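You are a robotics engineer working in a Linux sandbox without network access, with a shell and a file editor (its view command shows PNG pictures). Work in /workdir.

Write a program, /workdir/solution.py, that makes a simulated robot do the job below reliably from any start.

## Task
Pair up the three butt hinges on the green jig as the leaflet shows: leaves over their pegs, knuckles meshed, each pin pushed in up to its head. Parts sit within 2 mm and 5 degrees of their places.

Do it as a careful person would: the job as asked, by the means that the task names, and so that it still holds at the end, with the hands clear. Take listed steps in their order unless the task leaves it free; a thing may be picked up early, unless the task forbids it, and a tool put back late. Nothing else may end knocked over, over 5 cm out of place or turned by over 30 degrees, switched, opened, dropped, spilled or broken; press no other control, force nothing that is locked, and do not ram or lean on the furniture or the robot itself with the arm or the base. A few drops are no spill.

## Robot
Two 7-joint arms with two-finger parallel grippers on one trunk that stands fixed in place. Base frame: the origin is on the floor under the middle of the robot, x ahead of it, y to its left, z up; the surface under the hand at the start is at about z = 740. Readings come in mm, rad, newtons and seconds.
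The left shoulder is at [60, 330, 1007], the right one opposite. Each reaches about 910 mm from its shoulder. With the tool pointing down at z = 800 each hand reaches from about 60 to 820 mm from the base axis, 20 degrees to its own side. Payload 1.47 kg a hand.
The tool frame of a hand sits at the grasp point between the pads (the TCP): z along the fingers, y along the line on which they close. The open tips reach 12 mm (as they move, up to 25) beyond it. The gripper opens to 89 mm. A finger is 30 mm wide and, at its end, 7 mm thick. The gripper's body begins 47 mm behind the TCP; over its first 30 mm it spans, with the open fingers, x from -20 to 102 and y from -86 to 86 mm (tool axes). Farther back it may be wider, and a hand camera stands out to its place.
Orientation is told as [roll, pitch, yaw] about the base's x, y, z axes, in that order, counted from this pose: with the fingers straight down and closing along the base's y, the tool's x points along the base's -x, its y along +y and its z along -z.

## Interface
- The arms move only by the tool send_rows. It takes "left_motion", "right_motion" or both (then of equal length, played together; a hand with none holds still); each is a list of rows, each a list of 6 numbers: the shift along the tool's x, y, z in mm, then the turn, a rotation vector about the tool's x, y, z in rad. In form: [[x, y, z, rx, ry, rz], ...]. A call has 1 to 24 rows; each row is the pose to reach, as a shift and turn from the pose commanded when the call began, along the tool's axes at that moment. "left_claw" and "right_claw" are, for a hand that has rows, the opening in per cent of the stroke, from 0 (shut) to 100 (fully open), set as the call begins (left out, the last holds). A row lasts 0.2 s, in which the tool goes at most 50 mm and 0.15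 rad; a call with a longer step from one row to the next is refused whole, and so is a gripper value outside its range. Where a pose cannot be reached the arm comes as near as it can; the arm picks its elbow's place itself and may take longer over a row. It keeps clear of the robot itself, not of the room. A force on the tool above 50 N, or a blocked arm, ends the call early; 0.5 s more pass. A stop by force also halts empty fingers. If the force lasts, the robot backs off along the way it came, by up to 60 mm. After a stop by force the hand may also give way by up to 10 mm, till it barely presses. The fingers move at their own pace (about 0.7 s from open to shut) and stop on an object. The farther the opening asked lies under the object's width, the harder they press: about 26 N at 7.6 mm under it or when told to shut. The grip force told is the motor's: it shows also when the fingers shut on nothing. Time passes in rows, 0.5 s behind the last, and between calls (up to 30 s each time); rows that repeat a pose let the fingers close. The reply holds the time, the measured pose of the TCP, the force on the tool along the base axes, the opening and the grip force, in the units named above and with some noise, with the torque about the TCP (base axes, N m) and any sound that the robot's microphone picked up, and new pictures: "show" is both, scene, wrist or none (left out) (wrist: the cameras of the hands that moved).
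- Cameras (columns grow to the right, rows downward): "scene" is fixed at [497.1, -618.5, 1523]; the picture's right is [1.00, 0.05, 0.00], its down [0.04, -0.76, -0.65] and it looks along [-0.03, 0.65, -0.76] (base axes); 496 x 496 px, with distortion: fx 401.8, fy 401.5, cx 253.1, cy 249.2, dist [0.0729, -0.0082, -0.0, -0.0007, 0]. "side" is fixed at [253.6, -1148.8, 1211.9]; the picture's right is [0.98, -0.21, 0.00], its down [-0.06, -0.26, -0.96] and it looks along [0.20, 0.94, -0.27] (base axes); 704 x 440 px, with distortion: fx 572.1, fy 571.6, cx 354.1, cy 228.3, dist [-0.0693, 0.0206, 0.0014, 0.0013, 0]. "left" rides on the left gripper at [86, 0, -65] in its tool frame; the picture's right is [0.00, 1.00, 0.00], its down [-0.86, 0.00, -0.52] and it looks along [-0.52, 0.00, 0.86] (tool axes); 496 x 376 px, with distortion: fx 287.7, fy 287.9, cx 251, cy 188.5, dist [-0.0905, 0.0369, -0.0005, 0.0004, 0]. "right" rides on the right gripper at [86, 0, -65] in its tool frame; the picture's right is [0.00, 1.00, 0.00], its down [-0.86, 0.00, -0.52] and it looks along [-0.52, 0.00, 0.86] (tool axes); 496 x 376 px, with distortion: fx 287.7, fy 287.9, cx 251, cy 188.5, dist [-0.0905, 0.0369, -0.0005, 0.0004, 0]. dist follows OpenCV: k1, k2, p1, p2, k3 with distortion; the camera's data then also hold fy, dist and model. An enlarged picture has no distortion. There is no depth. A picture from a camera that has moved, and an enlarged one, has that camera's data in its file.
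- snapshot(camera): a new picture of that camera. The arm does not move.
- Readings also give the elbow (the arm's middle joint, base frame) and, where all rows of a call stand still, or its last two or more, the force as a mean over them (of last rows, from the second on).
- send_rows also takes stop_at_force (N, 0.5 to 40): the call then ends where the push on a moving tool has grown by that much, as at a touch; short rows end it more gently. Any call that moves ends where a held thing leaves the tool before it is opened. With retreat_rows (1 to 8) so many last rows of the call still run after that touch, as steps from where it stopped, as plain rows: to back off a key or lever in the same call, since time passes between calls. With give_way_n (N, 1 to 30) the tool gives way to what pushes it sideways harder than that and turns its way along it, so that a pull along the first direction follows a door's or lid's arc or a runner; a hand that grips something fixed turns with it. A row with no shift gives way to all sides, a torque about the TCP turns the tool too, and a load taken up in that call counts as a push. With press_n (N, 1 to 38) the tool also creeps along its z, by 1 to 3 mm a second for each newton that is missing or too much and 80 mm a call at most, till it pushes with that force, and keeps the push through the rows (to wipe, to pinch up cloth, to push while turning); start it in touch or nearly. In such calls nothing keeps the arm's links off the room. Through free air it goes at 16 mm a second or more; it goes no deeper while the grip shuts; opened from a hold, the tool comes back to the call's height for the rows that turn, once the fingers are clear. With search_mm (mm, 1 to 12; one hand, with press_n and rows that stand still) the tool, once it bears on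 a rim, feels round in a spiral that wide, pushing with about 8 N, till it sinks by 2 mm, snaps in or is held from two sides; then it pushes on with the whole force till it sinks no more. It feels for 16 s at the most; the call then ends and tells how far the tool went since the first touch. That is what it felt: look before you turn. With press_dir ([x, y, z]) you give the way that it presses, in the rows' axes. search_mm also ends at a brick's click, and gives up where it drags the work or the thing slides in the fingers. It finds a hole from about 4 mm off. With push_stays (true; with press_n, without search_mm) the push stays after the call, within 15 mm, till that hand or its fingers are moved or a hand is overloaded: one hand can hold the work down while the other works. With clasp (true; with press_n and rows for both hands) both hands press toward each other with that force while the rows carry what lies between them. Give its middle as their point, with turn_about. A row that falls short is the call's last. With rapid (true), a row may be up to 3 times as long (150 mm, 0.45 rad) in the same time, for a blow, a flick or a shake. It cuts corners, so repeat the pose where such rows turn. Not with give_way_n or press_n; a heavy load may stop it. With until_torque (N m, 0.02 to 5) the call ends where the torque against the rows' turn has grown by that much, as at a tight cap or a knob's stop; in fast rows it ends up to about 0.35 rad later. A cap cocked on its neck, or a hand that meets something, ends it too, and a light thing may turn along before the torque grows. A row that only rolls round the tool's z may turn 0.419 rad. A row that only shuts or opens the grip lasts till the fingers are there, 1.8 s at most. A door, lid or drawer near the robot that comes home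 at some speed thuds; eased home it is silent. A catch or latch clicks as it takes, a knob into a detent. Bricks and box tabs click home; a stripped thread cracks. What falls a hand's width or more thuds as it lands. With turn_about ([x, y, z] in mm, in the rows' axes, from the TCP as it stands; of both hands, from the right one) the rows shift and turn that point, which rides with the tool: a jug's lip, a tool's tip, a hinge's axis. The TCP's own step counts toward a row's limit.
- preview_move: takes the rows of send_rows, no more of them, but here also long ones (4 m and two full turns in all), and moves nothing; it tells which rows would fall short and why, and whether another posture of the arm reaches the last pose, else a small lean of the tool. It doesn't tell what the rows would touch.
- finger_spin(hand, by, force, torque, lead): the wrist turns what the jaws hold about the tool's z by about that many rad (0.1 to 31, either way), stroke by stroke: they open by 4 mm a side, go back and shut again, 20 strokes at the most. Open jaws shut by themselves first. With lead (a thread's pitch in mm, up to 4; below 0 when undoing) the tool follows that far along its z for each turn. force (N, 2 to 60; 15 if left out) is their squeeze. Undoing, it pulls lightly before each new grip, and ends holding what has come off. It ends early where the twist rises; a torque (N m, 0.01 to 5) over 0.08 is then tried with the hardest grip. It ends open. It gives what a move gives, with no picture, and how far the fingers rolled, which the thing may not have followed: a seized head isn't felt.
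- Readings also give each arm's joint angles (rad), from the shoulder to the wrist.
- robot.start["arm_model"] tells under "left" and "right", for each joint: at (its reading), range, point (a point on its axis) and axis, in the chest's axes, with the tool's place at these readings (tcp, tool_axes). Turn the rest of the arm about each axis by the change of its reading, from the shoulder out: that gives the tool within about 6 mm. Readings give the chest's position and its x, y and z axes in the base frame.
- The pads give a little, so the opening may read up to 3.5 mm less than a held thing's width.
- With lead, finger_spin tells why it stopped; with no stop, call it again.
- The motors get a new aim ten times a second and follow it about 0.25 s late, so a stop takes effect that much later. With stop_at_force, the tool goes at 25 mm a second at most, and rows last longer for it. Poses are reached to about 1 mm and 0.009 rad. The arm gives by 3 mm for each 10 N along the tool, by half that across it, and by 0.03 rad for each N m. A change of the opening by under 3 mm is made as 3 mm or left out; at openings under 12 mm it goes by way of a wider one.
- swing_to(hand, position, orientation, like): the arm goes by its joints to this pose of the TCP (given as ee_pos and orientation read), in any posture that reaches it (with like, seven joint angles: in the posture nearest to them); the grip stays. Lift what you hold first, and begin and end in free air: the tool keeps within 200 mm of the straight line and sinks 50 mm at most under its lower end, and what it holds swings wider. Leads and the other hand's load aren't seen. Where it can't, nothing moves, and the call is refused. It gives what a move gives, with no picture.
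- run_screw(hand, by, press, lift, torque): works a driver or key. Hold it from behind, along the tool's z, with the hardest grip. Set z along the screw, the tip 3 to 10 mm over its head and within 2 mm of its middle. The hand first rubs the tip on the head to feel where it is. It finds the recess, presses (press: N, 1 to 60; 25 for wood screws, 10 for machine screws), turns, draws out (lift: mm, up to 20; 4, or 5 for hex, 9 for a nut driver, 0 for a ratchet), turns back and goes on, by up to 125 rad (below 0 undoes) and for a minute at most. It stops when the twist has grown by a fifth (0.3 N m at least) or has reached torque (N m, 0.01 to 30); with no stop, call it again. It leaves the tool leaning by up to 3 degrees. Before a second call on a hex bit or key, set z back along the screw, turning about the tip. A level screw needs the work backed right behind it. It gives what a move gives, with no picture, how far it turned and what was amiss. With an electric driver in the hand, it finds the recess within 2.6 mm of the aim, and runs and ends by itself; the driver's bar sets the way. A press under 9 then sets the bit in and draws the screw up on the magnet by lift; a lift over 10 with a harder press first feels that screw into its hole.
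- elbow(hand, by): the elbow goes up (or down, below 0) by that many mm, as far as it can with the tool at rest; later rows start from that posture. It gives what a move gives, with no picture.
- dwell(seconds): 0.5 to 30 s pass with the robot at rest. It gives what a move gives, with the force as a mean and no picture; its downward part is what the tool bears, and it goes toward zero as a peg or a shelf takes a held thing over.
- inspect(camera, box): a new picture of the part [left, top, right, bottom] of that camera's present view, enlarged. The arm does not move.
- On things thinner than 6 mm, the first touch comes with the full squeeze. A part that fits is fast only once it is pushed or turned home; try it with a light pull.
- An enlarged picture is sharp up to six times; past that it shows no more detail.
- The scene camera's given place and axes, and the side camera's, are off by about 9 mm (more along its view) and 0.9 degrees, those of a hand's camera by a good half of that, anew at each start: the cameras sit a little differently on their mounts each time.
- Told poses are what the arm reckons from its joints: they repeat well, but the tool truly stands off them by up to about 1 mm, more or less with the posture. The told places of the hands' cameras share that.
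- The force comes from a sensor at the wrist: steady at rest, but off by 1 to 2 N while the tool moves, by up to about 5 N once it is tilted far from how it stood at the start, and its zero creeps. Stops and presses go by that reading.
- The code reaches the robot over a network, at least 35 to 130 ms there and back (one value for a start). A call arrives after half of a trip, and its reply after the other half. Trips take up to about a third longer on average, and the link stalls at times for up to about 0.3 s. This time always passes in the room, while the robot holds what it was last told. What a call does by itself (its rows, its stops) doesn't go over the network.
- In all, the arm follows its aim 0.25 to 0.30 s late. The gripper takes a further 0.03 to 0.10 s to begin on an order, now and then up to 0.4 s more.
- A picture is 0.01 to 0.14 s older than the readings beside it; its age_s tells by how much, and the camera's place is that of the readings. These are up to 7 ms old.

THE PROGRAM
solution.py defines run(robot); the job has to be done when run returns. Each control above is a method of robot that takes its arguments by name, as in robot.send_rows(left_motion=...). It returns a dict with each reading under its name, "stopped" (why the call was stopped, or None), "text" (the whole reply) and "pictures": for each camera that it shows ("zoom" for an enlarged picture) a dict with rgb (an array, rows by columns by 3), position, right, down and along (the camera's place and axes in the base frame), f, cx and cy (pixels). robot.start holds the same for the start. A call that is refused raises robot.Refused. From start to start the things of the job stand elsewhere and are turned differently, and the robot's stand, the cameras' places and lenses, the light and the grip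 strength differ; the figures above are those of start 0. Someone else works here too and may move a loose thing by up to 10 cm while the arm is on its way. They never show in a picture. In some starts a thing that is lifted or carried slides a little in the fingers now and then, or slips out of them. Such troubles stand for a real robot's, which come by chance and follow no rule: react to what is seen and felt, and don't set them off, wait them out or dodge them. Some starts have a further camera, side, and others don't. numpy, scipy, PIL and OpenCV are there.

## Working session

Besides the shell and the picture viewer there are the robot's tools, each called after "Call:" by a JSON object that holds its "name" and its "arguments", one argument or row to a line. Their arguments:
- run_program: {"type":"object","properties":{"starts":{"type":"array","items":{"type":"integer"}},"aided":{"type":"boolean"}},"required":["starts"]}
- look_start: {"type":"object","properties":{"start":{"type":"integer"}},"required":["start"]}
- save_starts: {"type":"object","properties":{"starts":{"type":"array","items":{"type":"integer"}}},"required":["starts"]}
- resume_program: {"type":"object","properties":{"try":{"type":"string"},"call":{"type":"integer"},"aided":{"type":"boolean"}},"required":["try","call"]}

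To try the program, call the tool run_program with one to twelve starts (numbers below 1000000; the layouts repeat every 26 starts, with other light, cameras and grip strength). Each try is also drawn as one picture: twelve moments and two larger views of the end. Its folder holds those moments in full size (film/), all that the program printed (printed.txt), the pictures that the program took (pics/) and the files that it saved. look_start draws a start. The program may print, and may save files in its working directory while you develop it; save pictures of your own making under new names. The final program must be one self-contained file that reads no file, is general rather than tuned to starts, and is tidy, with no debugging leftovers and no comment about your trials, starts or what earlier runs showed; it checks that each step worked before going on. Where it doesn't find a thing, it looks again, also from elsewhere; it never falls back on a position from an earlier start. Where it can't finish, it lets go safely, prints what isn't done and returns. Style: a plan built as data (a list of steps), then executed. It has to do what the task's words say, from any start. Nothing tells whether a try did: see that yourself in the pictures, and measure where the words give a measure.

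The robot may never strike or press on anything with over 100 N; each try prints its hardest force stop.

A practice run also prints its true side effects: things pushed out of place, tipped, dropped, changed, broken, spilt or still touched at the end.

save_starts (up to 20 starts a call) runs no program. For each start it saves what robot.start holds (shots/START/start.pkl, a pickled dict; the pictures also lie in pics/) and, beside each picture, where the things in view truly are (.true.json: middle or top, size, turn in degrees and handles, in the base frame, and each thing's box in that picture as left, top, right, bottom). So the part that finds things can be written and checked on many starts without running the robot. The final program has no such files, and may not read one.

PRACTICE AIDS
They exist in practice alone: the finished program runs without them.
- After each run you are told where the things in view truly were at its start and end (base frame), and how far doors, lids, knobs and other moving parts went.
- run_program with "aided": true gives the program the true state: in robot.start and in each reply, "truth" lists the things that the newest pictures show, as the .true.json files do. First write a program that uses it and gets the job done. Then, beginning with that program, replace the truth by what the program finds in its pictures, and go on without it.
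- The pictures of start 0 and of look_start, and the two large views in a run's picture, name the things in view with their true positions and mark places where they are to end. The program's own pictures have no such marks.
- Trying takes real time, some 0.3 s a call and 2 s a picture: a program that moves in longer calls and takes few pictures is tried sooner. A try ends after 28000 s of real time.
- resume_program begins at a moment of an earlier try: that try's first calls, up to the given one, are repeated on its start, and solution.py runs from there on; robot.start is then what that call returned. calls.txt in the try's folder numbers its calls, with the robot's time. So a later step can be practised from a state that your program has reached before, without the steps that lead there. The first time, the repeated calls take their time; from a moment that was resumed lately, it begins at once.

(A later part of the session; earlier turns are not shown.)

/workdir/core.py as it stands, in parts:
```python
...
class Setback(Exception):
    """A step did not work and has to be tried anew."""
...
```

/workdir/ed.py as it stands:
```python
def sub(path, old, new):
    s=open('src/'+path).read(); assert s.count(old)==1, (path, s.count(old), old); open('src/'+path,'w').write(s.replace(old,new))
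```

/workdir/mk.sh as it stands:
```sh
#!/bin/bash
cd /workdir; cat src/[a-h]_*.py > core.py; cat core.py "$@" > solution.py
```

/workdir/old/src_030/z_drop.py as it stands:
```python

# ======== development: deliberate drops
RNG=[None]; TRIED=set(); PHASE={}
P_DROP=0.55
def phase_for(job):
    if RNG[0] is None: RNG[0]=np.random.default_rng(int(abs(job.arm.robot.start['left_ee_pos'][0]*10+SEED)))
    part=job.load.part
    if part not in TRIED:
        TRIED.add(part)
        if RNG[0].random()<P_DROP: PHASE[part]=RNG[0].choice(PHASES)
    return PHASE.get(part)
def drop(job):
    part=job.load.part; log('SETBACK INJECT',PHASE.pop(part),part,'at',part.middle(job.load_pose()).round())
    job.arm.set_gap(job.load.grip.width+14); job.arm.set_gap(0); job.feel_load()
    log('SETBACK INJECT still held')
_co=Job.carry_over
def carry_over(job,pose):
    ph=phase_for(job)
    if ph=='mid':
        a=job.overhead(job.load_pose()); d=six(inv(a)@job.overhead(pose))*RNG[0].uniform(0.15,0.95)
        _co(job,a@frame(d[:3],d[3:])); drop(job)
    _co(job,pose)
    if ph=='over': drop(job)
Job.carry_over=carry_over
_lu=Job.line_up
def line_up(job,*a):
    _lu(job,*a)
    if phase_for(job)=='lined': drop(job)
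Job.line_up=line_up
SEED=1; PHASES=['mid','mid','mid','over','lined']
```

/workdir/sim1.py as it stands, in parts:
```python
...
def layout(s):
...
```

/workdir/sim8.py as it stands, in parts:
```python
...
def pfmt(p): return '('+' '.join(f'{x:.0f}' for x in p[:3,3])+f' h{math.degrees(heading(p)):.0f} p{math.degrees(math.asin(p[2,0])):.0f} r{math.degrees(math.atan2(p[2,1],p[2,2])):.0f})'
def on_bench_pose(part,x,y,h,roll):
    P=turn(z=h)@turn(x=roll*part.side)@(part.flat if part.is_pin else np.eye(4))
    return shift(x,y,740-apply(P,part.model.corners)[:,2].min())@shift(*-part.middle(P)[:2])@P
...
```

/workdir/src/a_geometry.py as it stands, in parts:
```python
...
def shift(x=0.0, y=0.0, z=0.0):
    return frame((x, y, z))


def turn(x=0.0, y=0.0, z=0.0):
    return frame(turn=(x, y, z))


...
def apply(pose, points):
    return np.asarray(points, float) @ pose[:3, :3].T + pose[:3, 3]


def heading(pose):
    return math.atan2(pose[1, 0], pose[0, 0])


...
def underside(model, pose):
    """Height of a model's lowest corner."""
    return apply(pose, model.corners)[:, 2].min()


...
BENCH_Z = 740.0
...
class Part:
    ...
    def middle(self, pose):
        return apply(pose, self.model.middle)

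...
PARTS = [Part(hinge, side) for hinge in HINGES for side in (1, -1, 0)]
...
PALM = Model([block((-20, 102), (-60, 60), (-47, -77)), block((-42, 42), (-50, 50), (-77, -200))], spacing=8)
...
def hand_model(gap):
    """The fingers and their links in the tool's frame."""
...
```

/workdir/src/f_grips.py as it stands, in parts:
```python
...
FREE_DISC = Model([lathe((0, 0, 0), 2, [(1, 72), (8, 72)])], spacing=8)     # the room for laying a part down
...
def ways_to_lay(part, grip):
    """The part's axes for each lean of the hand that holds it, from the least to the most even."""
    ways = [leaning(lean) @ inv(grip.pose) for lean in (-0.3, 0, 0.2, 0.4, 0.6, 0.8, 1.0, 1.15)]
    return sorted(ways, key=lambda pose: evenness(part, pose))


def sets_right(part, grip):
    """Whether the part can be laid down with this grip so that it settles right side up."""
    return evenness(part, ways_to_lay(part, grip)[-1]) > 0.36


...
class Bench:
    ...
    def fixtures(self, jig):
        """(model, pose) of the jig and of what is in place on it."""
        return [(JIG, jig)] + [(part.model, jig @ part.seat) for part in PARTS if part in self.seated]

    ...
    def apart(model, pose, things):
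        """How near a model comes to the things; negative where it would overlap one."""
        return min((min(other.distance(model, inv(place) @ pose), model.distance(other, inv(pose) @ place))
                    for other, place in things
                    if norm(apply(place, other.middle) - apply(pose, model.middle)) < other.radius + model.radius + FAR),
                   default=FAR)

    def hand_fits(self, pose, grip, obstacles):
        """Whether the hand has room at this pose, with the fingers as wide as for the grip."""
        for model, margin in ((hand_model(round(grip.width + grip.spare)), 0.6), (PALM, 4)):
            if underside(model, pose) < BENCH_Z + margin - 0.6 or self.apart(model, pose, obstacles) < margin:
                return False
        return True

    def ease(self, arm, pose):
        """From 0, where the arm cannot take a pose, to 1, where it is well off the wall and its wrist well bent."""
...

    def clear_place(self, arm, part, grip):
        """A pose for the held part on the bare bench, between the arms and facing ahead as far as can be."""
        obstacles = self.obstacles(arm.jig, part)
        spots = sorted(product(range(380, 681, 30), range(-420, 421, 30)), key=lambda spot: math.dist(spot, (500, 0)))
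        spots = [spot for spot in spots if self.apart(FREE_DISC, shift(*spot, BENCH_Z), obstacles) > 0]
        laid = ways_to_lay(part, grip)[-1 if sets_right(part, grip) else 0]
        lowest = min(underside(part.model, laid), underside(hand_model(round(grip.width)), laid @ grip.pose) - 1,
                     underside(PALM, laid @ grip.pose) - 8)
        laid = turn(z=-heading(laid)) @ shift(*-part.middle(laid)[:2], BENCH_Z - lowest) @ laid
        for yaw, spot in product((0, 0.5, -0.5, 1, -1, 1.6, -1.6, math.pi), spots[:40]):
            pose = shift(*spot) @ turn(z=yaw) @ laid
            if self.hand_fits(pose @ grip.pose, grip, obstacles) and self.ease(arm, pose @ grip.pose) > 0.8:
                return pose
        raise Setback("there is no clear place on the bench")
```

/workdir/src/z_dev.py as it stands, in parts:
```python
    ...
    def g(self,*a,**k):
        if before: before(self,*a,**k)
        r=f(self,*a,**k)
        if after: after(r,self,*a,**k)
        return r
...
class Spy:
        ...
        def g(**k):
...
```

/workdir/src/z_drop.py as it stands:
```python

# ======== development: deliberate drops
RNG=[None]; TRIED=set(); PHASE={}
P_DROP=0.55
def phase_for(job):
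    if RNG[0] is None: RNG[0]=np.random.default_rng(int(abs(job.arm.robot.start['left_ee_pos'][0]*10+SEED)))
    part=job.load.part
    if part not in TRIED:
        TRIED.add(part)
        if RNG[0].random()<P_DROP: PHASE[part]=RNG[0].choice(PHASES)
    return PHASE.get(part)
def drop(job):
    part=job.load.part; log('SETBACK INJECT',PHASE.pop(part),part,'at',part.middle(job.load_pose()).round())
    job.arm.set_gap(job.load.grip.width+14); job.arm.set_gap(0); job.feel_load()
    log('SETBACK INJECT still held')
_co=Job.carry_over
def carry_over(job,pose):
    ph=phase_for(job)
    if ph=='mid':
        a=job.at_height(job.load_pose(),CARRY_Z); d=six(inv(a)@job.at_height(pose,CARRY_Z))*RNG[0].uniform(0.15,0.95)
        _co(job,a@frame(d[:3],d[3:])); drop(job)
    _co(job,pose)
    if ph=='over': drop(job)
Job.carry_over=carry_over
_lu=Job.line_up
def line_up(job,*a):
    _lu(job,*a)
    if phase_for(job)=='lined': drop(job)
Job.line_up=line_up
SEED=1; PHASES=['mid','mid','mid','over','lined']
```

```bash
cd /workdir && python - <<'E'
from ed import sub
s=open('src/f_grips.py').read()
a=s.index('    def clear_place(self')
s=s[:a]+'''    def clear_place(self, arm, part, grip):
        """A pose for the held part on the bare bench, between the arms and facing ahead as far as can be.

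        A leaf that stays upside down gets more room beside its knuckles, for the hand that will turn it over.
        """
        obstacles = self.obstacles(arm.jig, part)

        def is_free(spot):
            return self.apart(FREE_DISC, shift(spot[0], spot[1], BENCH_Z), obstacles) > 0

        spots = sorted(product(range(380, 681, 30), range(-420, 421, 30)), key=lambda spot: math.dist(spot, (500, 0)))
        spots = list(filter(is_free, spots))[:40]
        right = sets_right(part, grip)
        laid = ways_to_lay(part, grip)[-1 if right else 0]
        lowest = min(underside(part.model, laid), underside(hand_model(round(grip.width)), laid @ grip.pose) - 1,
                     underside(PALM, laid @ grip.pose) - 8)
        laid = turn(z=-heading(laid)) @ shift(*-part.middle(laid)[:2], BENCH_Z - lowest) @ laid
        for yaw, spot in product((0, 0.5, -0.5, 1, -1, 1.6, -1.6, math.pi), spots):
            pose = shift(*spot) @ turn(z=yaw) @ laid
            if ((right or is_free(apply(pose, (0, -90 * part.side, 0))))
                    and self.hand_fits(pose @ grip.pose, grip, obstacles) and self.ease(arm, pose @ grip.pose) > 0.8):
                return pose
        raise Setback("there is no clear place on the bench")

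'''
open('src/f_grips.py','w').write(s)
E
./mk.sh; cat > sim9.py <<'E'
# random flat / upside-down lies on the bare bench: which grips are found, and does the put-down lead on
from sim8 import *
rng=np.random.default_rng(int(sys.argv[1]))
for n in range(int(sys.argv[2])):
    s=int(rng.integers(13)); job=layout(s); b=job.bench; k=int(rng.integers(9)); part=PARTS[k]
    b.seated=set(PARTS[:k]); jig=job.arms[1].jig
    a,c=part.middle(b.racks[part]),part.middle(jig@part.seat)
    over=part.side!=0 and rng.random()<.5
    while True:
        p=a+(c-a)*rng.uniform(0,1)+np.r_[rng.normal(0,35,2),0]
        P=on_bench_pose(part,p[0],p[1],rng.normal(0,1.0)+over*math.pi,(math.pi+math.atan(9/part.hinge.width)*.95)*over)
        others=b.fixtures(jig)+[(q.rack,l) for q,l in b.racks.items()]
        if 0<b.apart(part.model,P,others)<(4 if rng.random()<.5 else 30): break
    b.lies[part]=P; o=f'{s} {str(part)[:11]} {pfmt(P)}: '; t=time.time()
    for rnd in range(4):
        first=part.side or -1
        for choice,side in product((b.fitting_grip,b.righting_grip,b.any_grip),(first,-first)):
            arm=job.arms[side]
            if g:=choice(arm,part): break
        if not g: o+='NO GRIP'; break
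        o+=f'{choice.__name__[:3]}-{arm.name[0]}({b.ease(arm,b.lies[part]@g.pose):.1f}) '
        if choice==b.fitting_grip: break
        try: Q=b.clear_place(arm,part,g)
        except Setback as e: o+='NO PLACE'; break
        up=sets_right(part,g); m=part.middle(Q); o+=f'[{m[0]:.0f} {m[1]:.0f} h{math.degrees(heading(Q)):.0f}] '
        b.lies[part]=on_bench_pose(part,m[0],m[1],heading(Q),0 if up else math.pi+math.atan(9/part.hinge.width)*.9)
    print(o,f'{time.time()-t:.0f}s',flush=True)
E
(OMP_NUM_THREADS=1 python sim9.py 1 40 > v/s1.txt &  OMP_NUM_THREADS=1 python sim9.py 2 40 > v/s2.txt; wait); cat v/s1.txt v/s2.txt | grep -v ": fit-.(1.0)  [0-9]s"
```

```text
7 brass two-k (602 -300 740 h178 p0 r0): rig-r(1.0) [470 0 h-0] fit-r(1.0)  1s
11 brass two-k (547 -112 752 h-125 p0 r166): rig-r(1.0) [500 -0 h57] fit-r(1.0)  2s
4 black two-k (637 -122 752 h49 p0 r165): any-r(1.0) [590 -90 h0] rig-r(1.0) [410 -30 h57] fit-r(1.0)  7s
12 brass two-k (599 42 752 h99 p0 r166): NO GRIP 19s
10 steel two-k (562 -42 752 h160 p0 r167): any-r(1.0) [380 0 h0] rig-r(1.0) [410 -30 h57] fit-r(1.0)  6s
9 black two-k (674 -96 752 h-102 p0 r165): rig-r(1.0) [500 0 h57] fit-r(1.0)  1s
0 black pin (633 -290 746 h-4 p-3 r0): NO GRIP 12s
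0 black two-k (570 -89 740 h-39 p0 r0): rig-r(1.0) [500 0 h-0] fit-r(1.0)  1s
7 steel two-k (583 21 740 h52 p0 r0): fit-r(0.4)  1s
4 brass pin (648 -149 746 h-166 p-2 r0): rig-r(1.0) [410 -30 h0] fit-r(1.0)  1s
4 steel three (612 71 752 h-180 p0 r-167): any-l(1.0) [380 0 h-0] rig-l(1.0) [410 -30 h-57] fit-l(1.0)  10s
6 brass three (779 360 752 h-74 p0 r-166): any-l(1.0) [500 -0 h-0] rig-l(1.0) [500 -0 h-57] fit-l(1.0)  10s
10 brass pin (616 -211 746 h110 p-2 r0): rig-r(1.0) [410 -30 h0] fit-r(1.0)  1s
5 brass pin (702 -143 746 h-3 p-2 r0): rig-r(1.0) [500 0 h-0] fit-r(1.0)  1s
1 black two-k (655 -60 740 h-87 p0 r0): rig-r(1.0) [500 0 h0] fit-r(1.0)  1s
6 brass three (706 169 740 h-0 p0 r0): fit-l(0.6)  0s
6 black pin (728 -381 746 h30 p-3 r0): rig-r(1.0) [500 0 h0] fit-r(1.0)  1s
8 brass pin (788 -275 746 h-72 p-2 r0): rig-r(1.0) [500 0 h-0] fit-r(1.0)  3s
12 steel two-k (529 34 752 h-47 p0 r167): any-r(1.0) [380 -0 h0] rig-r(1.0) [500 90 h57] fit-r(0.9)  7s
4 steel pin (654 -250 746 h10 p-2 r0): rig-r(1.0) [410 -30 h-0] fit-r(1.0)  1s
5 black three (668 158 752 h-172 p0 r-165): any-l(1.0) [500 0 h-0] rig-l(1.0) [500 0 h-57] fit-l(1.0)  8s
0 steel two-k (545 -22 752 h126 p0 r167): any-r(1.0) [530 90 h0] rig-r(1.0) [500 0 h57] fit-r(1.0)  7s
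10 steel two-k (555 -11 752 h-101 p0 r167): any-r(1.0) [380 0 h0] rig-r(1.0) [410 -30 h57] fit-r(1.0)  7s
2 steel three (642 174 752 h155 p0 r-167): any-l(1.0) [410 -30 h0] rig-l(1.0) [440 -0 h-57] fit-l(1.0)  10s
10 steel three (620 152 752 h-170 p0 r-167): any-l(1.0) [380 -90 h-0] rig-l(1.0) [410 -30 h-57] fit-l(1.0)  9s
10 steel pin (624 -205 746 h2 p-2 r0): rig-r(1.0) [410 -30 h0] fit-r(1.0)  1s
6 steel two-k (569 -61 752 h-149 p0 r167): rig-r(1.0) [500 -0 h57] fit-r(1.0)  1s
12 black three (560 105 752 h-135 p0 r-165): any-l(1.0) [470 90 h-0] rig-l(1.0) [500 90 h-57] fit-l(1.0)  10s
9 steel pin (751 -150 746 h-26 p-2 r0): rig-r(1.0) [500 0 h0] fit-r(1.0)  2s
4 steel pin (651 -84 746 h100 p-2 r0): rig-r(1.0) [410 -30 h0] fit-r(1.0)  1s
5 steel two-k (652 14 752 h-127 p0 r167): rig-r(1.0) [500 0 h57] fit-r(0.2)  2s
10 black three (577 -67 752 h96 p0 r-165): any-l(1.0) [380 -90 h0] rig-l(1.0) [410 -30 h-57] fit-l(1.0)  10s
9 steel three (646 118 752 h152 p0 r-167): rig-l(1.0) [500 -0 h-57] fit-l(1.0)  2s
6 brass three (721 178 740 h9 p0 r0): rig-l(1.0) [500 0 h0] fit-l(1.0)  1s
9 black pin (784 -160 746 h-24 p-3 r0): rig-r(1.0) [500 0 h0] fit-r(1.0)  2s
9 black three (680 79 752 h-120 p0 r-165): any-l(1.0) [500 0 h-0] rig-l(1.0) [500 0 h-57] fit-l(1.0)  10s
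0 black two-k (511 -35 752 h160 p0 r165): rig-r(1.0) [500 -0 h57] fit-r(1.0)  2s
9 brass three (669 123 752 h-180 p0 r-166): rig-l(1.0) [500 0 h-57] fit-l(1.0)  2s
5 steel pin (730 -129 746 h7 p-2 r0): rig-r(1.0) [500 0 h0] fit-r(1.0)  2s
0 black three (551 30 752 h134 p0 r-165): rig-l(1.0) [500 -0 h-57] fit-l(1.0)  3s
4 brass three (621 34 752 h-145 p0 r-166): any-l(1.0) [380 0 h0] rig-l(1.0) [410 -30 h-57] fit-l(1.0)  10s
9 steel two-k (546 -86 752 h-132 p0 r167): rig-r(1.0) [500 -0 h57] fit-r(0.2)  2s
10 black two-k (548 -179 740 h59 p0 r0): rig-r(1.0) [410 -30 h0] fit-r(1.0)  1s
12 black pin (716 -244 746 h56 p-3 r0): rig-r(1.0) [500 90 h-0] fit-r(1.0)  1s
7 black two-k (623 -4 740 h99 p0 r0): rig-r(1.0) [470 0 h0] fit-r(1.0)  1s
10 brass pin (633 -178 746 h-21 p-2 r0): rig-r(1.0) [410 -30 h-0] fit-r(1.0)  1s
1 brass three (655 195 752 h-86 p0 r-166): any-l(1.0) [500 -60 h-0] rig-l(1.0) [500 -0 h-57] fit-l(1.0)  10s
9 black pin (736 -153 746 h-3 p-3 r0): rig-r(1.0) [500 0 h0] fit-r(1.0)  2s
12 brass pin (590 -109 746 h23 p-2 r0): rig-r(1.0) [500 90 h0] fit-r(1.0)  4s
0 black three (565 76 752 h135 p0 r-165): rig-l(1.0) [500 -0 h-57] fit-l(1.0)  2s
3 brass pin (668 -122 746 h98 p-2 r0): rig-r(1.0) [500 30 h0] fit-r(1.0)  1s
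```

```bash
cd /workdir && sed -i "s/^SEED=.*/SEED=2; PHASES=['mid']*6+['over','lined']/; s/^P_DROP=.*/P_DROP=0.8/" src/z_drop.py && ./mk.sh src/z_dev.py src/z_drop.py && python -c "import solution"
```

```text
(no output)
```

Call:
{"name": "run_program", "arguments": {
  "starts": [2,4,6,12],
  "aided": true
}}

```text
start 2: the program ran to its end; ended at 836 s after 426 calls; force stops 1, the hardest at 58 N; side effects: none; picture: runs/035_start2/film.png
truly, at the start (base frame, mm): steel three-knuckle leaf middle [535.0, 74.0, 768.0], turned 111.0 degrees; steel two-knuckle leaf middle [490.0, -315.0, 768.0], turned -124.0 degrees; steel button-head pin middle [692.0, -271.0, 765.0], turned -81.0 degrees; brass three-knuckle leaf middle [485.0, 208.0, 768.0], turned 111.0 degrees; brass two-knuckle leaf middle [450.0, -374.0, 768.0], turned -124.0 degrees; brass button-head pin middle [694.0, -321.0, 765.0], turned -81.0 degrees; black three-knuckle leaf middle [510.0, 141.0, 768.0], turned 111.0 degrees; black two-knuckle leaf middle [531.0, -255.0, 768.0], turned -124.0 degrees; black button-head pin middle [696.0, -372.0, 765.0], turned -81.0 degrees; parts board middle [510.0, 141.0, 751.0], turned -69.0 degrees; parts board middle [490.0, -315.0, 751.0], turned -124.0 degrees
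truly, at the end (base frame, mm): steel three-knuckle leaf middle [664.0, 104.0, 780.0], turned 90.0 degrees; steel two-knuckle leaf middle [665.0, 18.0, 771.0], turned 86.0 degrees; steel button-head pin middle [692.0, -271.0, 765.0], turned -81.0 degrees; brass three-knuckle leaf middle [485.0, 208.0, 768.0], turned 111.0 degrees; brass two-knuckle leaf middle [450.0, -374.0, 768.0], turned -124.0 degrees; brass button-head pin middle [694.0, -321.0, 765.0], turned -81.0 degrees; black three-knuckle leaf middle [510.0, 141.0, 768.0], turned 111.0 degrees; black two-knuckle leaf middle [531.0, -255.0, 768.0], turned -124.0 degrees; black button-head pin middle [696.0, -372.0, 765.0], turned -81.0 degrees; parts board middle [490.0, -315.0, 751.0], turned -124.0 degrees; parts board middle [510.0, 141.0, 751.0], turned -69.0 degrees; grooved roller middle [529.0, -550.0, 748.0], turned -90.0 degrees; pin cradle middle [692.0, -321.0, 752.0], turned -81.0 degrees; grooved roller middle [514.0, -625.0, 748.0], turned -90.0 degrees; grooved roller middle [599.0, -595.0, 748.0], turned -90.0 degrees
Could not lay the steel three-knuckle leaf over its pegs: it slipped out of the fingers.
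Could not lay the steel two-knuckle leaf over its pegs: it slipped out of the fingers.
Could not lay the steel two-knuckle leaf over its pegs: it is not where it was.
Could not lay the steel two-knuckle leaf over its pegs: it is not where it was.
Could not lay the steel two-knuckle leaf over its pegs: it slipped out of the fingers.
Could not lay the steel two-knuckle leaf over its pegs: the hand does not get there.
Could not lay the steel two-knuckle leaf over its pegs: the hand does not get there.
Could not lay the steel two-knuckle leaf over its pegs: the hand does not get there.
Could not lay the steel two-knuckle leaf over its pegs: the hand does not get there.
Not done: lay the steel two-knuckle leaf over its pegs; push the steel pin in up to its head; lay the brass three-knuckle leaf over its pegs; lay the brass two-knuckle leaf over its pegs; push the brass pin in up to its head; lay the black three-knuckle leaf over its pegs; lay the black two-knuckle leaf over its pegs; push the black pin in up to its head; inspect the steel hinge; inspect the brass hinge

start 4: the program ran to its end; ended at 1416 s after 697 calls; force stops 0; side effects: none; picture: runs/035_start4/film.png
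truly, at the start (base frame, mm): steel three-knuckle leaf middle [518.0, 31.0, 768.0], turned 100.0 degrees; steel two-knuckle leaf middle [453.0, -242.0, 768.0], turned -96.0 degrees; steel button-head pin middle [672.0, -284.0, 765.0], turned -64.0 degrees; brass three-knuckle leaf middle [493.0, 173.0, 768.0], turned 100.0 degrees; brass two-knuckle leaf middle [446.0, -313.0, 768.0], turned -96.0 degrees; brass button-head pin middle [688.0, -332.0, 765.0], turned -64.0 degrees; black three-knuckle leaf middle [505.0, 102.0, 768.0], turned 100.0 degrees; black two-knuckle leaf middle [460.0, -170.0, 768.0], turned -96.0 degrees; black button-head pin middle [705.0, -379.0, 765.0], turned -64.0 degrees; parts board middle [453.0, -242.0, 751.0], turned -96.0 degrees; parts board middle [505.0, 102.0, 751.0], turned -80.0 degrees; pin cradle middle [686.0, -332.0, 752.0], turned -64.0 degrees; grooved roller middle [579.0, -600.0, 748.0], turned -90.0 degrees
truly, at the end (base frame, mm): steel three-knuckle leaf middle [714.0, 54.0, 780.0], turned 90.0 degrees; steel two-knuckle leaf middle [714.0, 22.0, 780.0], turned -90.0 degrees; steel button-head pin middle [707.0, 38.0, 780.0], turned -90.0 degrees; brass three-knuckle leaf middle [693.0, -2.0, 770.0], turned -88.0 degrees; brass two-knuckle leaf middle [726.0, -46.0, 784.0], turned 92.0 degrees; brass button-head pin middle [688.0, -332.0, 765.0], turned -64.0 degrees; black three-knuckle leaf middle [505.0, 102.0, 768.0], turned 100.0 degrees; black two-knuckle leaf middle [460.0, -170.0, 768.0], turned -96.0 degrees; black button-head pin middle [705.0, -379.0, 765.0], turned -64.0 degrees; parts board middle [453.0, -242.0, 751.0], turned -96.0 degrees; parts board middle [505.0, 102.0, 751.0], turned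 -80.0 degrees; grooved roller middle [579.0, -600.0, 748.0], turned -90.0 degrees; pin cradle middle [686.0, -332.0, 752.0], turned -64.0 degrees; grooved roller middle [564.0, -675.0, 748.0], turned -90.0 degrees
Could not lay the steel three-knuckle leaf over its pegs: it slipped out of the fingers.
Could not lay the steel two-knuckle leaf over its pegs: it slipped out of the fingers.
Could not push the steel pin in up to its head: it slipped out of the fingers.
Could not lay the brass three-knuckle leaf over its pegs: it slipped out of the fingers.
Could not lay the brass three-knuckle leaf over its pegs: the brass three-knuckle leaf is not in its place.
Could not lay the brass three-knuckle leaf over its pegs: the brass three-knuckle leaf is not in its place.
Could not lay the brass three-knuckle leaf over its pegs: it is not where it was.
Could not lay the brass three-knuckle leaf over its pegs: it is not to be seen.
Could not lay the brass three-knuckle leaf over its pegs: it is not where it was.
Could not lay the brass three-knuckle leaf over its pegs: it is not where it was.
Could not lay the brass three-knuckle leaf over its pegs: it is not where it was.
Not done: lay the brass three-knuckle leaf over its pegs; lay the brass two-knuckle leaf over its pegs; push the brass pin in up to its head; lay the black three-knuckle leaf over its pegs; lay the black two-knuckle leaf over its pegs; push the black pin in up to its head; inspect the steel hinge; inspect the brass hinge

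start 6: the program ran to its end; ended at 827 s after 535 calls; force stops 0; side effects: none; picture: runs/035_start6/film.png
truly, at the start (base frame, mm): steel three-knuckle leaf middle [699.0, 252.0, 768.0], turned 93.0 degrees; steel two-knuckle leaf middle [505.0, -233.0, 768.0], turned -81.0 degrees; steel button-head pin middle [675.0, -241.0, 765.0], turned -80.0 degrees; brass three-knuckle leaf middle [691.0, 396.0, 768.0], turned 93.0 degrees; brass two-knuckle leaf middle [516.0, -304.0, 768.0], turned -81.0 degrees; brass button-head pin middle [678.0, -292.0, 765.0], turned -80.0 degrees; black three-knuckle leaf middle [695.0, 324.0, 768.0], turned 93.0 degrees; black two-knuckle leaf middle [495.0, -162.0, 768.0], turned -81.0 degrees; black button-head pin middle [682.0, -342.0, 765.0], turned -80.0 degrees; parts board middle [505.0, -233.0, 751.0], turned -81.0 degrees; parts board middle [695.0, 324.0, 751.0], turned -87.0 degrees
truly, at the end (base frame, mm): steel three-knuckle leaf middle [714.0, 104.0, 780.0], turned 90.0 degrees; steel two-knuckle leaf middle [714.0, 72.0, 780.0], turned -90.0 degrees; steel button-head pin middle [708.0, 88.0, 780.0], turned -90.0 degrees; brass three-knuckle leaf middle [708.0, 5.0, 780.0], turned 90.0 degrees; brass two-knuckle leaf middle [708.0, -25.0, 780.0], turned -90.0 degrees; brass button-head pin middle [701.0, -10.0, 780.0], turned -90.0 degrees; black three-knuckle leaf middle [702.0, -95.0, 780.0], turned 90.0 degrees; black two-knuckle leaf middle [702.0, -121.0, 780.0], turned -90.0 degrees; black button-head pin middle [695.0, -108.0, 780.0], turned -90.0 degrees; parts board middle [505.0, -233.0, 751.0], turned -81.0 degrees; grooved roller middle [579.0, -550.0, 748.0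], turned -90.0 degrees; pin cradle middle [676.0, -291.0, 752.0], turned -80.0 degrees; parts board middle [695.0, 324.0, 751.0], turned -87.0 degrees; grooved roller middle [564.0, -625.0, 748.0], turned -90.0 degrees
Could not lay the steel three-knuckle leaf over its pegs: it slipped out of the fingers.
Could not lay the steel two-knuckle leaf over its pegs: it slipped out of the fingers.
Could not lay the steel two-knuckle leaf over its pegs: it slipped out of the fingers.
Could not push the steel pin in up to its head: it slipped out of the fingers.
Could not lay the brass three-knuckle leaf over its pegs: it slipped out of the fingers.
Could not lay the brass two-knuckle leaf over its pegs: it slipped out of the fingers.
Could not lay the brass two-knuckle leaf over its pegs: it slipped out of the fingers.
Could not lay the black three-knuckle leaf over its pegs: it slipped out of the fingers.
Could not lay the black three-knuckle leaf over its pegs: it slipped out of the fingers.
Could not lay the black two-knuckle leaf over its pegs: it slipped out of the fingers.
All three hinges are paired up.

start 12: the program ran to its end; ended at 893 s after 423 calls; force stops 0; side effects: none; picture: runs/035_start12/film.png
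truly, at the start (base frame, mm): steel three-knuckle leaf middle [582.0, 285.0, 768.0], turned 107.0 degrees; steel two-knuckle leaf middle [506.0, -105.0, 768.0], turned -92.0 degrees; steel button-head pin middle [636.0, -131.0, 765.0], turned -65.0 degrees; brass three-knuckle leaf middle [540.0, 423.0, 768.0], turned 107.0 degrees; brass two-knuckle leaf middle [504.0, -177.0, 768.0], turned -92.0 degrees; brass button-head pin middle [652.0, -179.0, 765.0], turned -65.0 degrees; black three-knuckle leaf middle [561.0, 354.0, 768.0], turned 107.0 degrees; black two-knuckle leaf middle [508.0, -33.0, 768.0], turned -92.0 degrees; black button-head pin middle [668.0, -227.0, 765.0], turned -65.0 degrees; parts board middle [561.0, 354.0, 751.0], turned -73.0 degrees; parts board middle [506.0, -105.0, 751.0], turned -92.0 degrees; pin cradle middle [650.0, -179.0, 752.0], turned -65.0 degrees; grooved roller middle [529.0, -450.0, 748.0], turned -90.0 degrees
truly, at the end (base frame, mm): steel three-knuckle leaf middle [664.0, 204.0, 780.0], turned 90.0 degrees; steel two-knuckle leaf middle [664.0, 172.0, 780.0], turned -90.0 degrees; steel button-head pin middle [657.0, 188.0, 780.0], turned -90.0 degrees; brass three-knuckle leaf middle [646.0, 121.0, 767.0], turned -90.0 degrees; brass two-knuckle leaf middle [519.0, 89.0, 746.0], turned 89.0 degrees; brass button-head pin middle [652.0, -179.0, 765.0], turned -65.0 degrees; black three-knuckle leaf middle [561.0, 354.0, 768.0], turned 107.0 degrees; black two-knuckle leaf middle [508.0, -32.0, 768.0], turned -92.0 degrees; black button-head pin middle [668.0, -227.0, 765.0], turned -65.0 degrees; parts board middle [561.0, 354.0, 751.0], turned -73.0 degrees; parts board middle [506.0, -105.0, 751.0],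 turned -92.0 degrees; grooved roller middle [529.0, -450.0, 748.0], turned -90.0 degrees; pin cradle middle [650.0, -179.0, 752.0], turned -65.0 degrees; grooved roller middle [514.0, -525.0, 748.0], turned -90.0 degrees; grooved roller middle [599.0, -495.0, 748.0], turned -90.0 degrees
Could not lay the steel three-knuckle leaf over its pegs: it slipped out of the fingers.
Could not lay the steel two-knuckle leaf over its pegs: it slipped out of the fingers.
Could not lay the steel two-knuckle leaf over its pegs: it is not where it was.
Could not lay the steel two-knuckle leaf over its pegs: it is not where it was.
Could not lay the steel two-knuckle leaf over its pegs: it is not where it was.
Could not lay the brass three-knuckle leaf over its pegs: it slipped out of the fingers.
Could not lay the brass three-knuckle leaf over its pegs: there is no room to grip it.
Could not lay the brass three-knuckle leaf over its pegs: there is no room to grip it.
Could not lay the brass three-knuckle leaf over its pegs: there is no room to grip it.
Could not lay the brass three-knuckle leaf over its pegs: there is no room to grip it.
Could not lay the brass three-knuckle leaf over its pegs: it is not clearly seen in the fingers.
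Could not lay the brass three-knuckle leaf over its pegs: it is not where it was.
Could not lay the brass three-knuckle leaf over its pegs: there is no room to grip it.
Not done: lay the brass three-knuckle leaf over its pegs; lay the brass two-knuckle leaf over its pegs; push the brass pin in up to its head; lay the black three-knuckle leaf over its pegs; lay the black two-knuckle leaf over its pegs; push the black pin in up to its head; inspect the steel hinge; inspect the brass hinge
```

```bash
cd /workdir; ls; ls runs | tail -12; wc -l src/*.py; cat mk.sh; cat sm.sh
```

```text
ba0.py
core.py
dbg.py
dev.txt
e1.py
ed.py
geo0.pkl
geo1.pkl
geofit.py
gfing.py
gjig.pkl
gjig.py
gleaf.py
gpin.py
he0.npy
jl.py
lay.py
lib0.py
mk.sh
mont.py
off.py
old
pics
res.py
runs
shots
sim1.py
sim2.py
sim3.py
sim4.py
sim5.py
sim6.py
sim7.py
sim8.py
sim9.py
sm.sh
solution.py
src
start0
t1.py
t10.py
t11.py
t2.py
t3.py
t4.py
t5.py
t6.py
t7.py
t8.py
t9.py
tri.py
v
030_start0
030_start11
030_start12
030_start7
031_start0
032_start7
033_start12
034_start12
035_start12
035_start2
035_start4
035_start6
  333 src/a_geometry.py
   55 src/b_arm.py
  141 src/c_vision.py
   99 src/d_search.py
   32 src/dev_collect.py
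   96 src/e_motion.py
  225 src/f_grips.py
  462 src/g_job.py
   43 src/h_plan.py
   15 src/x1.py
   24 src/x2.py
  124 src/z_dev.py
   30 src/z_drop.py
   11 src/z_resume.py
    2 src/z_state.py
 1692 total
#!/bin/bash
cd /workdir; cat src/[a-h]_*.py > core.py; cat core.py "$@" > solution.py
#!/bin/bash
# short summary of runs
cd /workdir; for d in "$@"; do for r in runs/${d}*; do echo "# $r"; grep -h "SETBACK\|SLID\|SHORT\|STOP\|TRUTH\|REFUSED\|SOUND\|PUTDOWN\|^END\|^FINAL\|Error" $r/dev.txt | cut -c1-${W:-190} | head -${N:-25}; done; done
```

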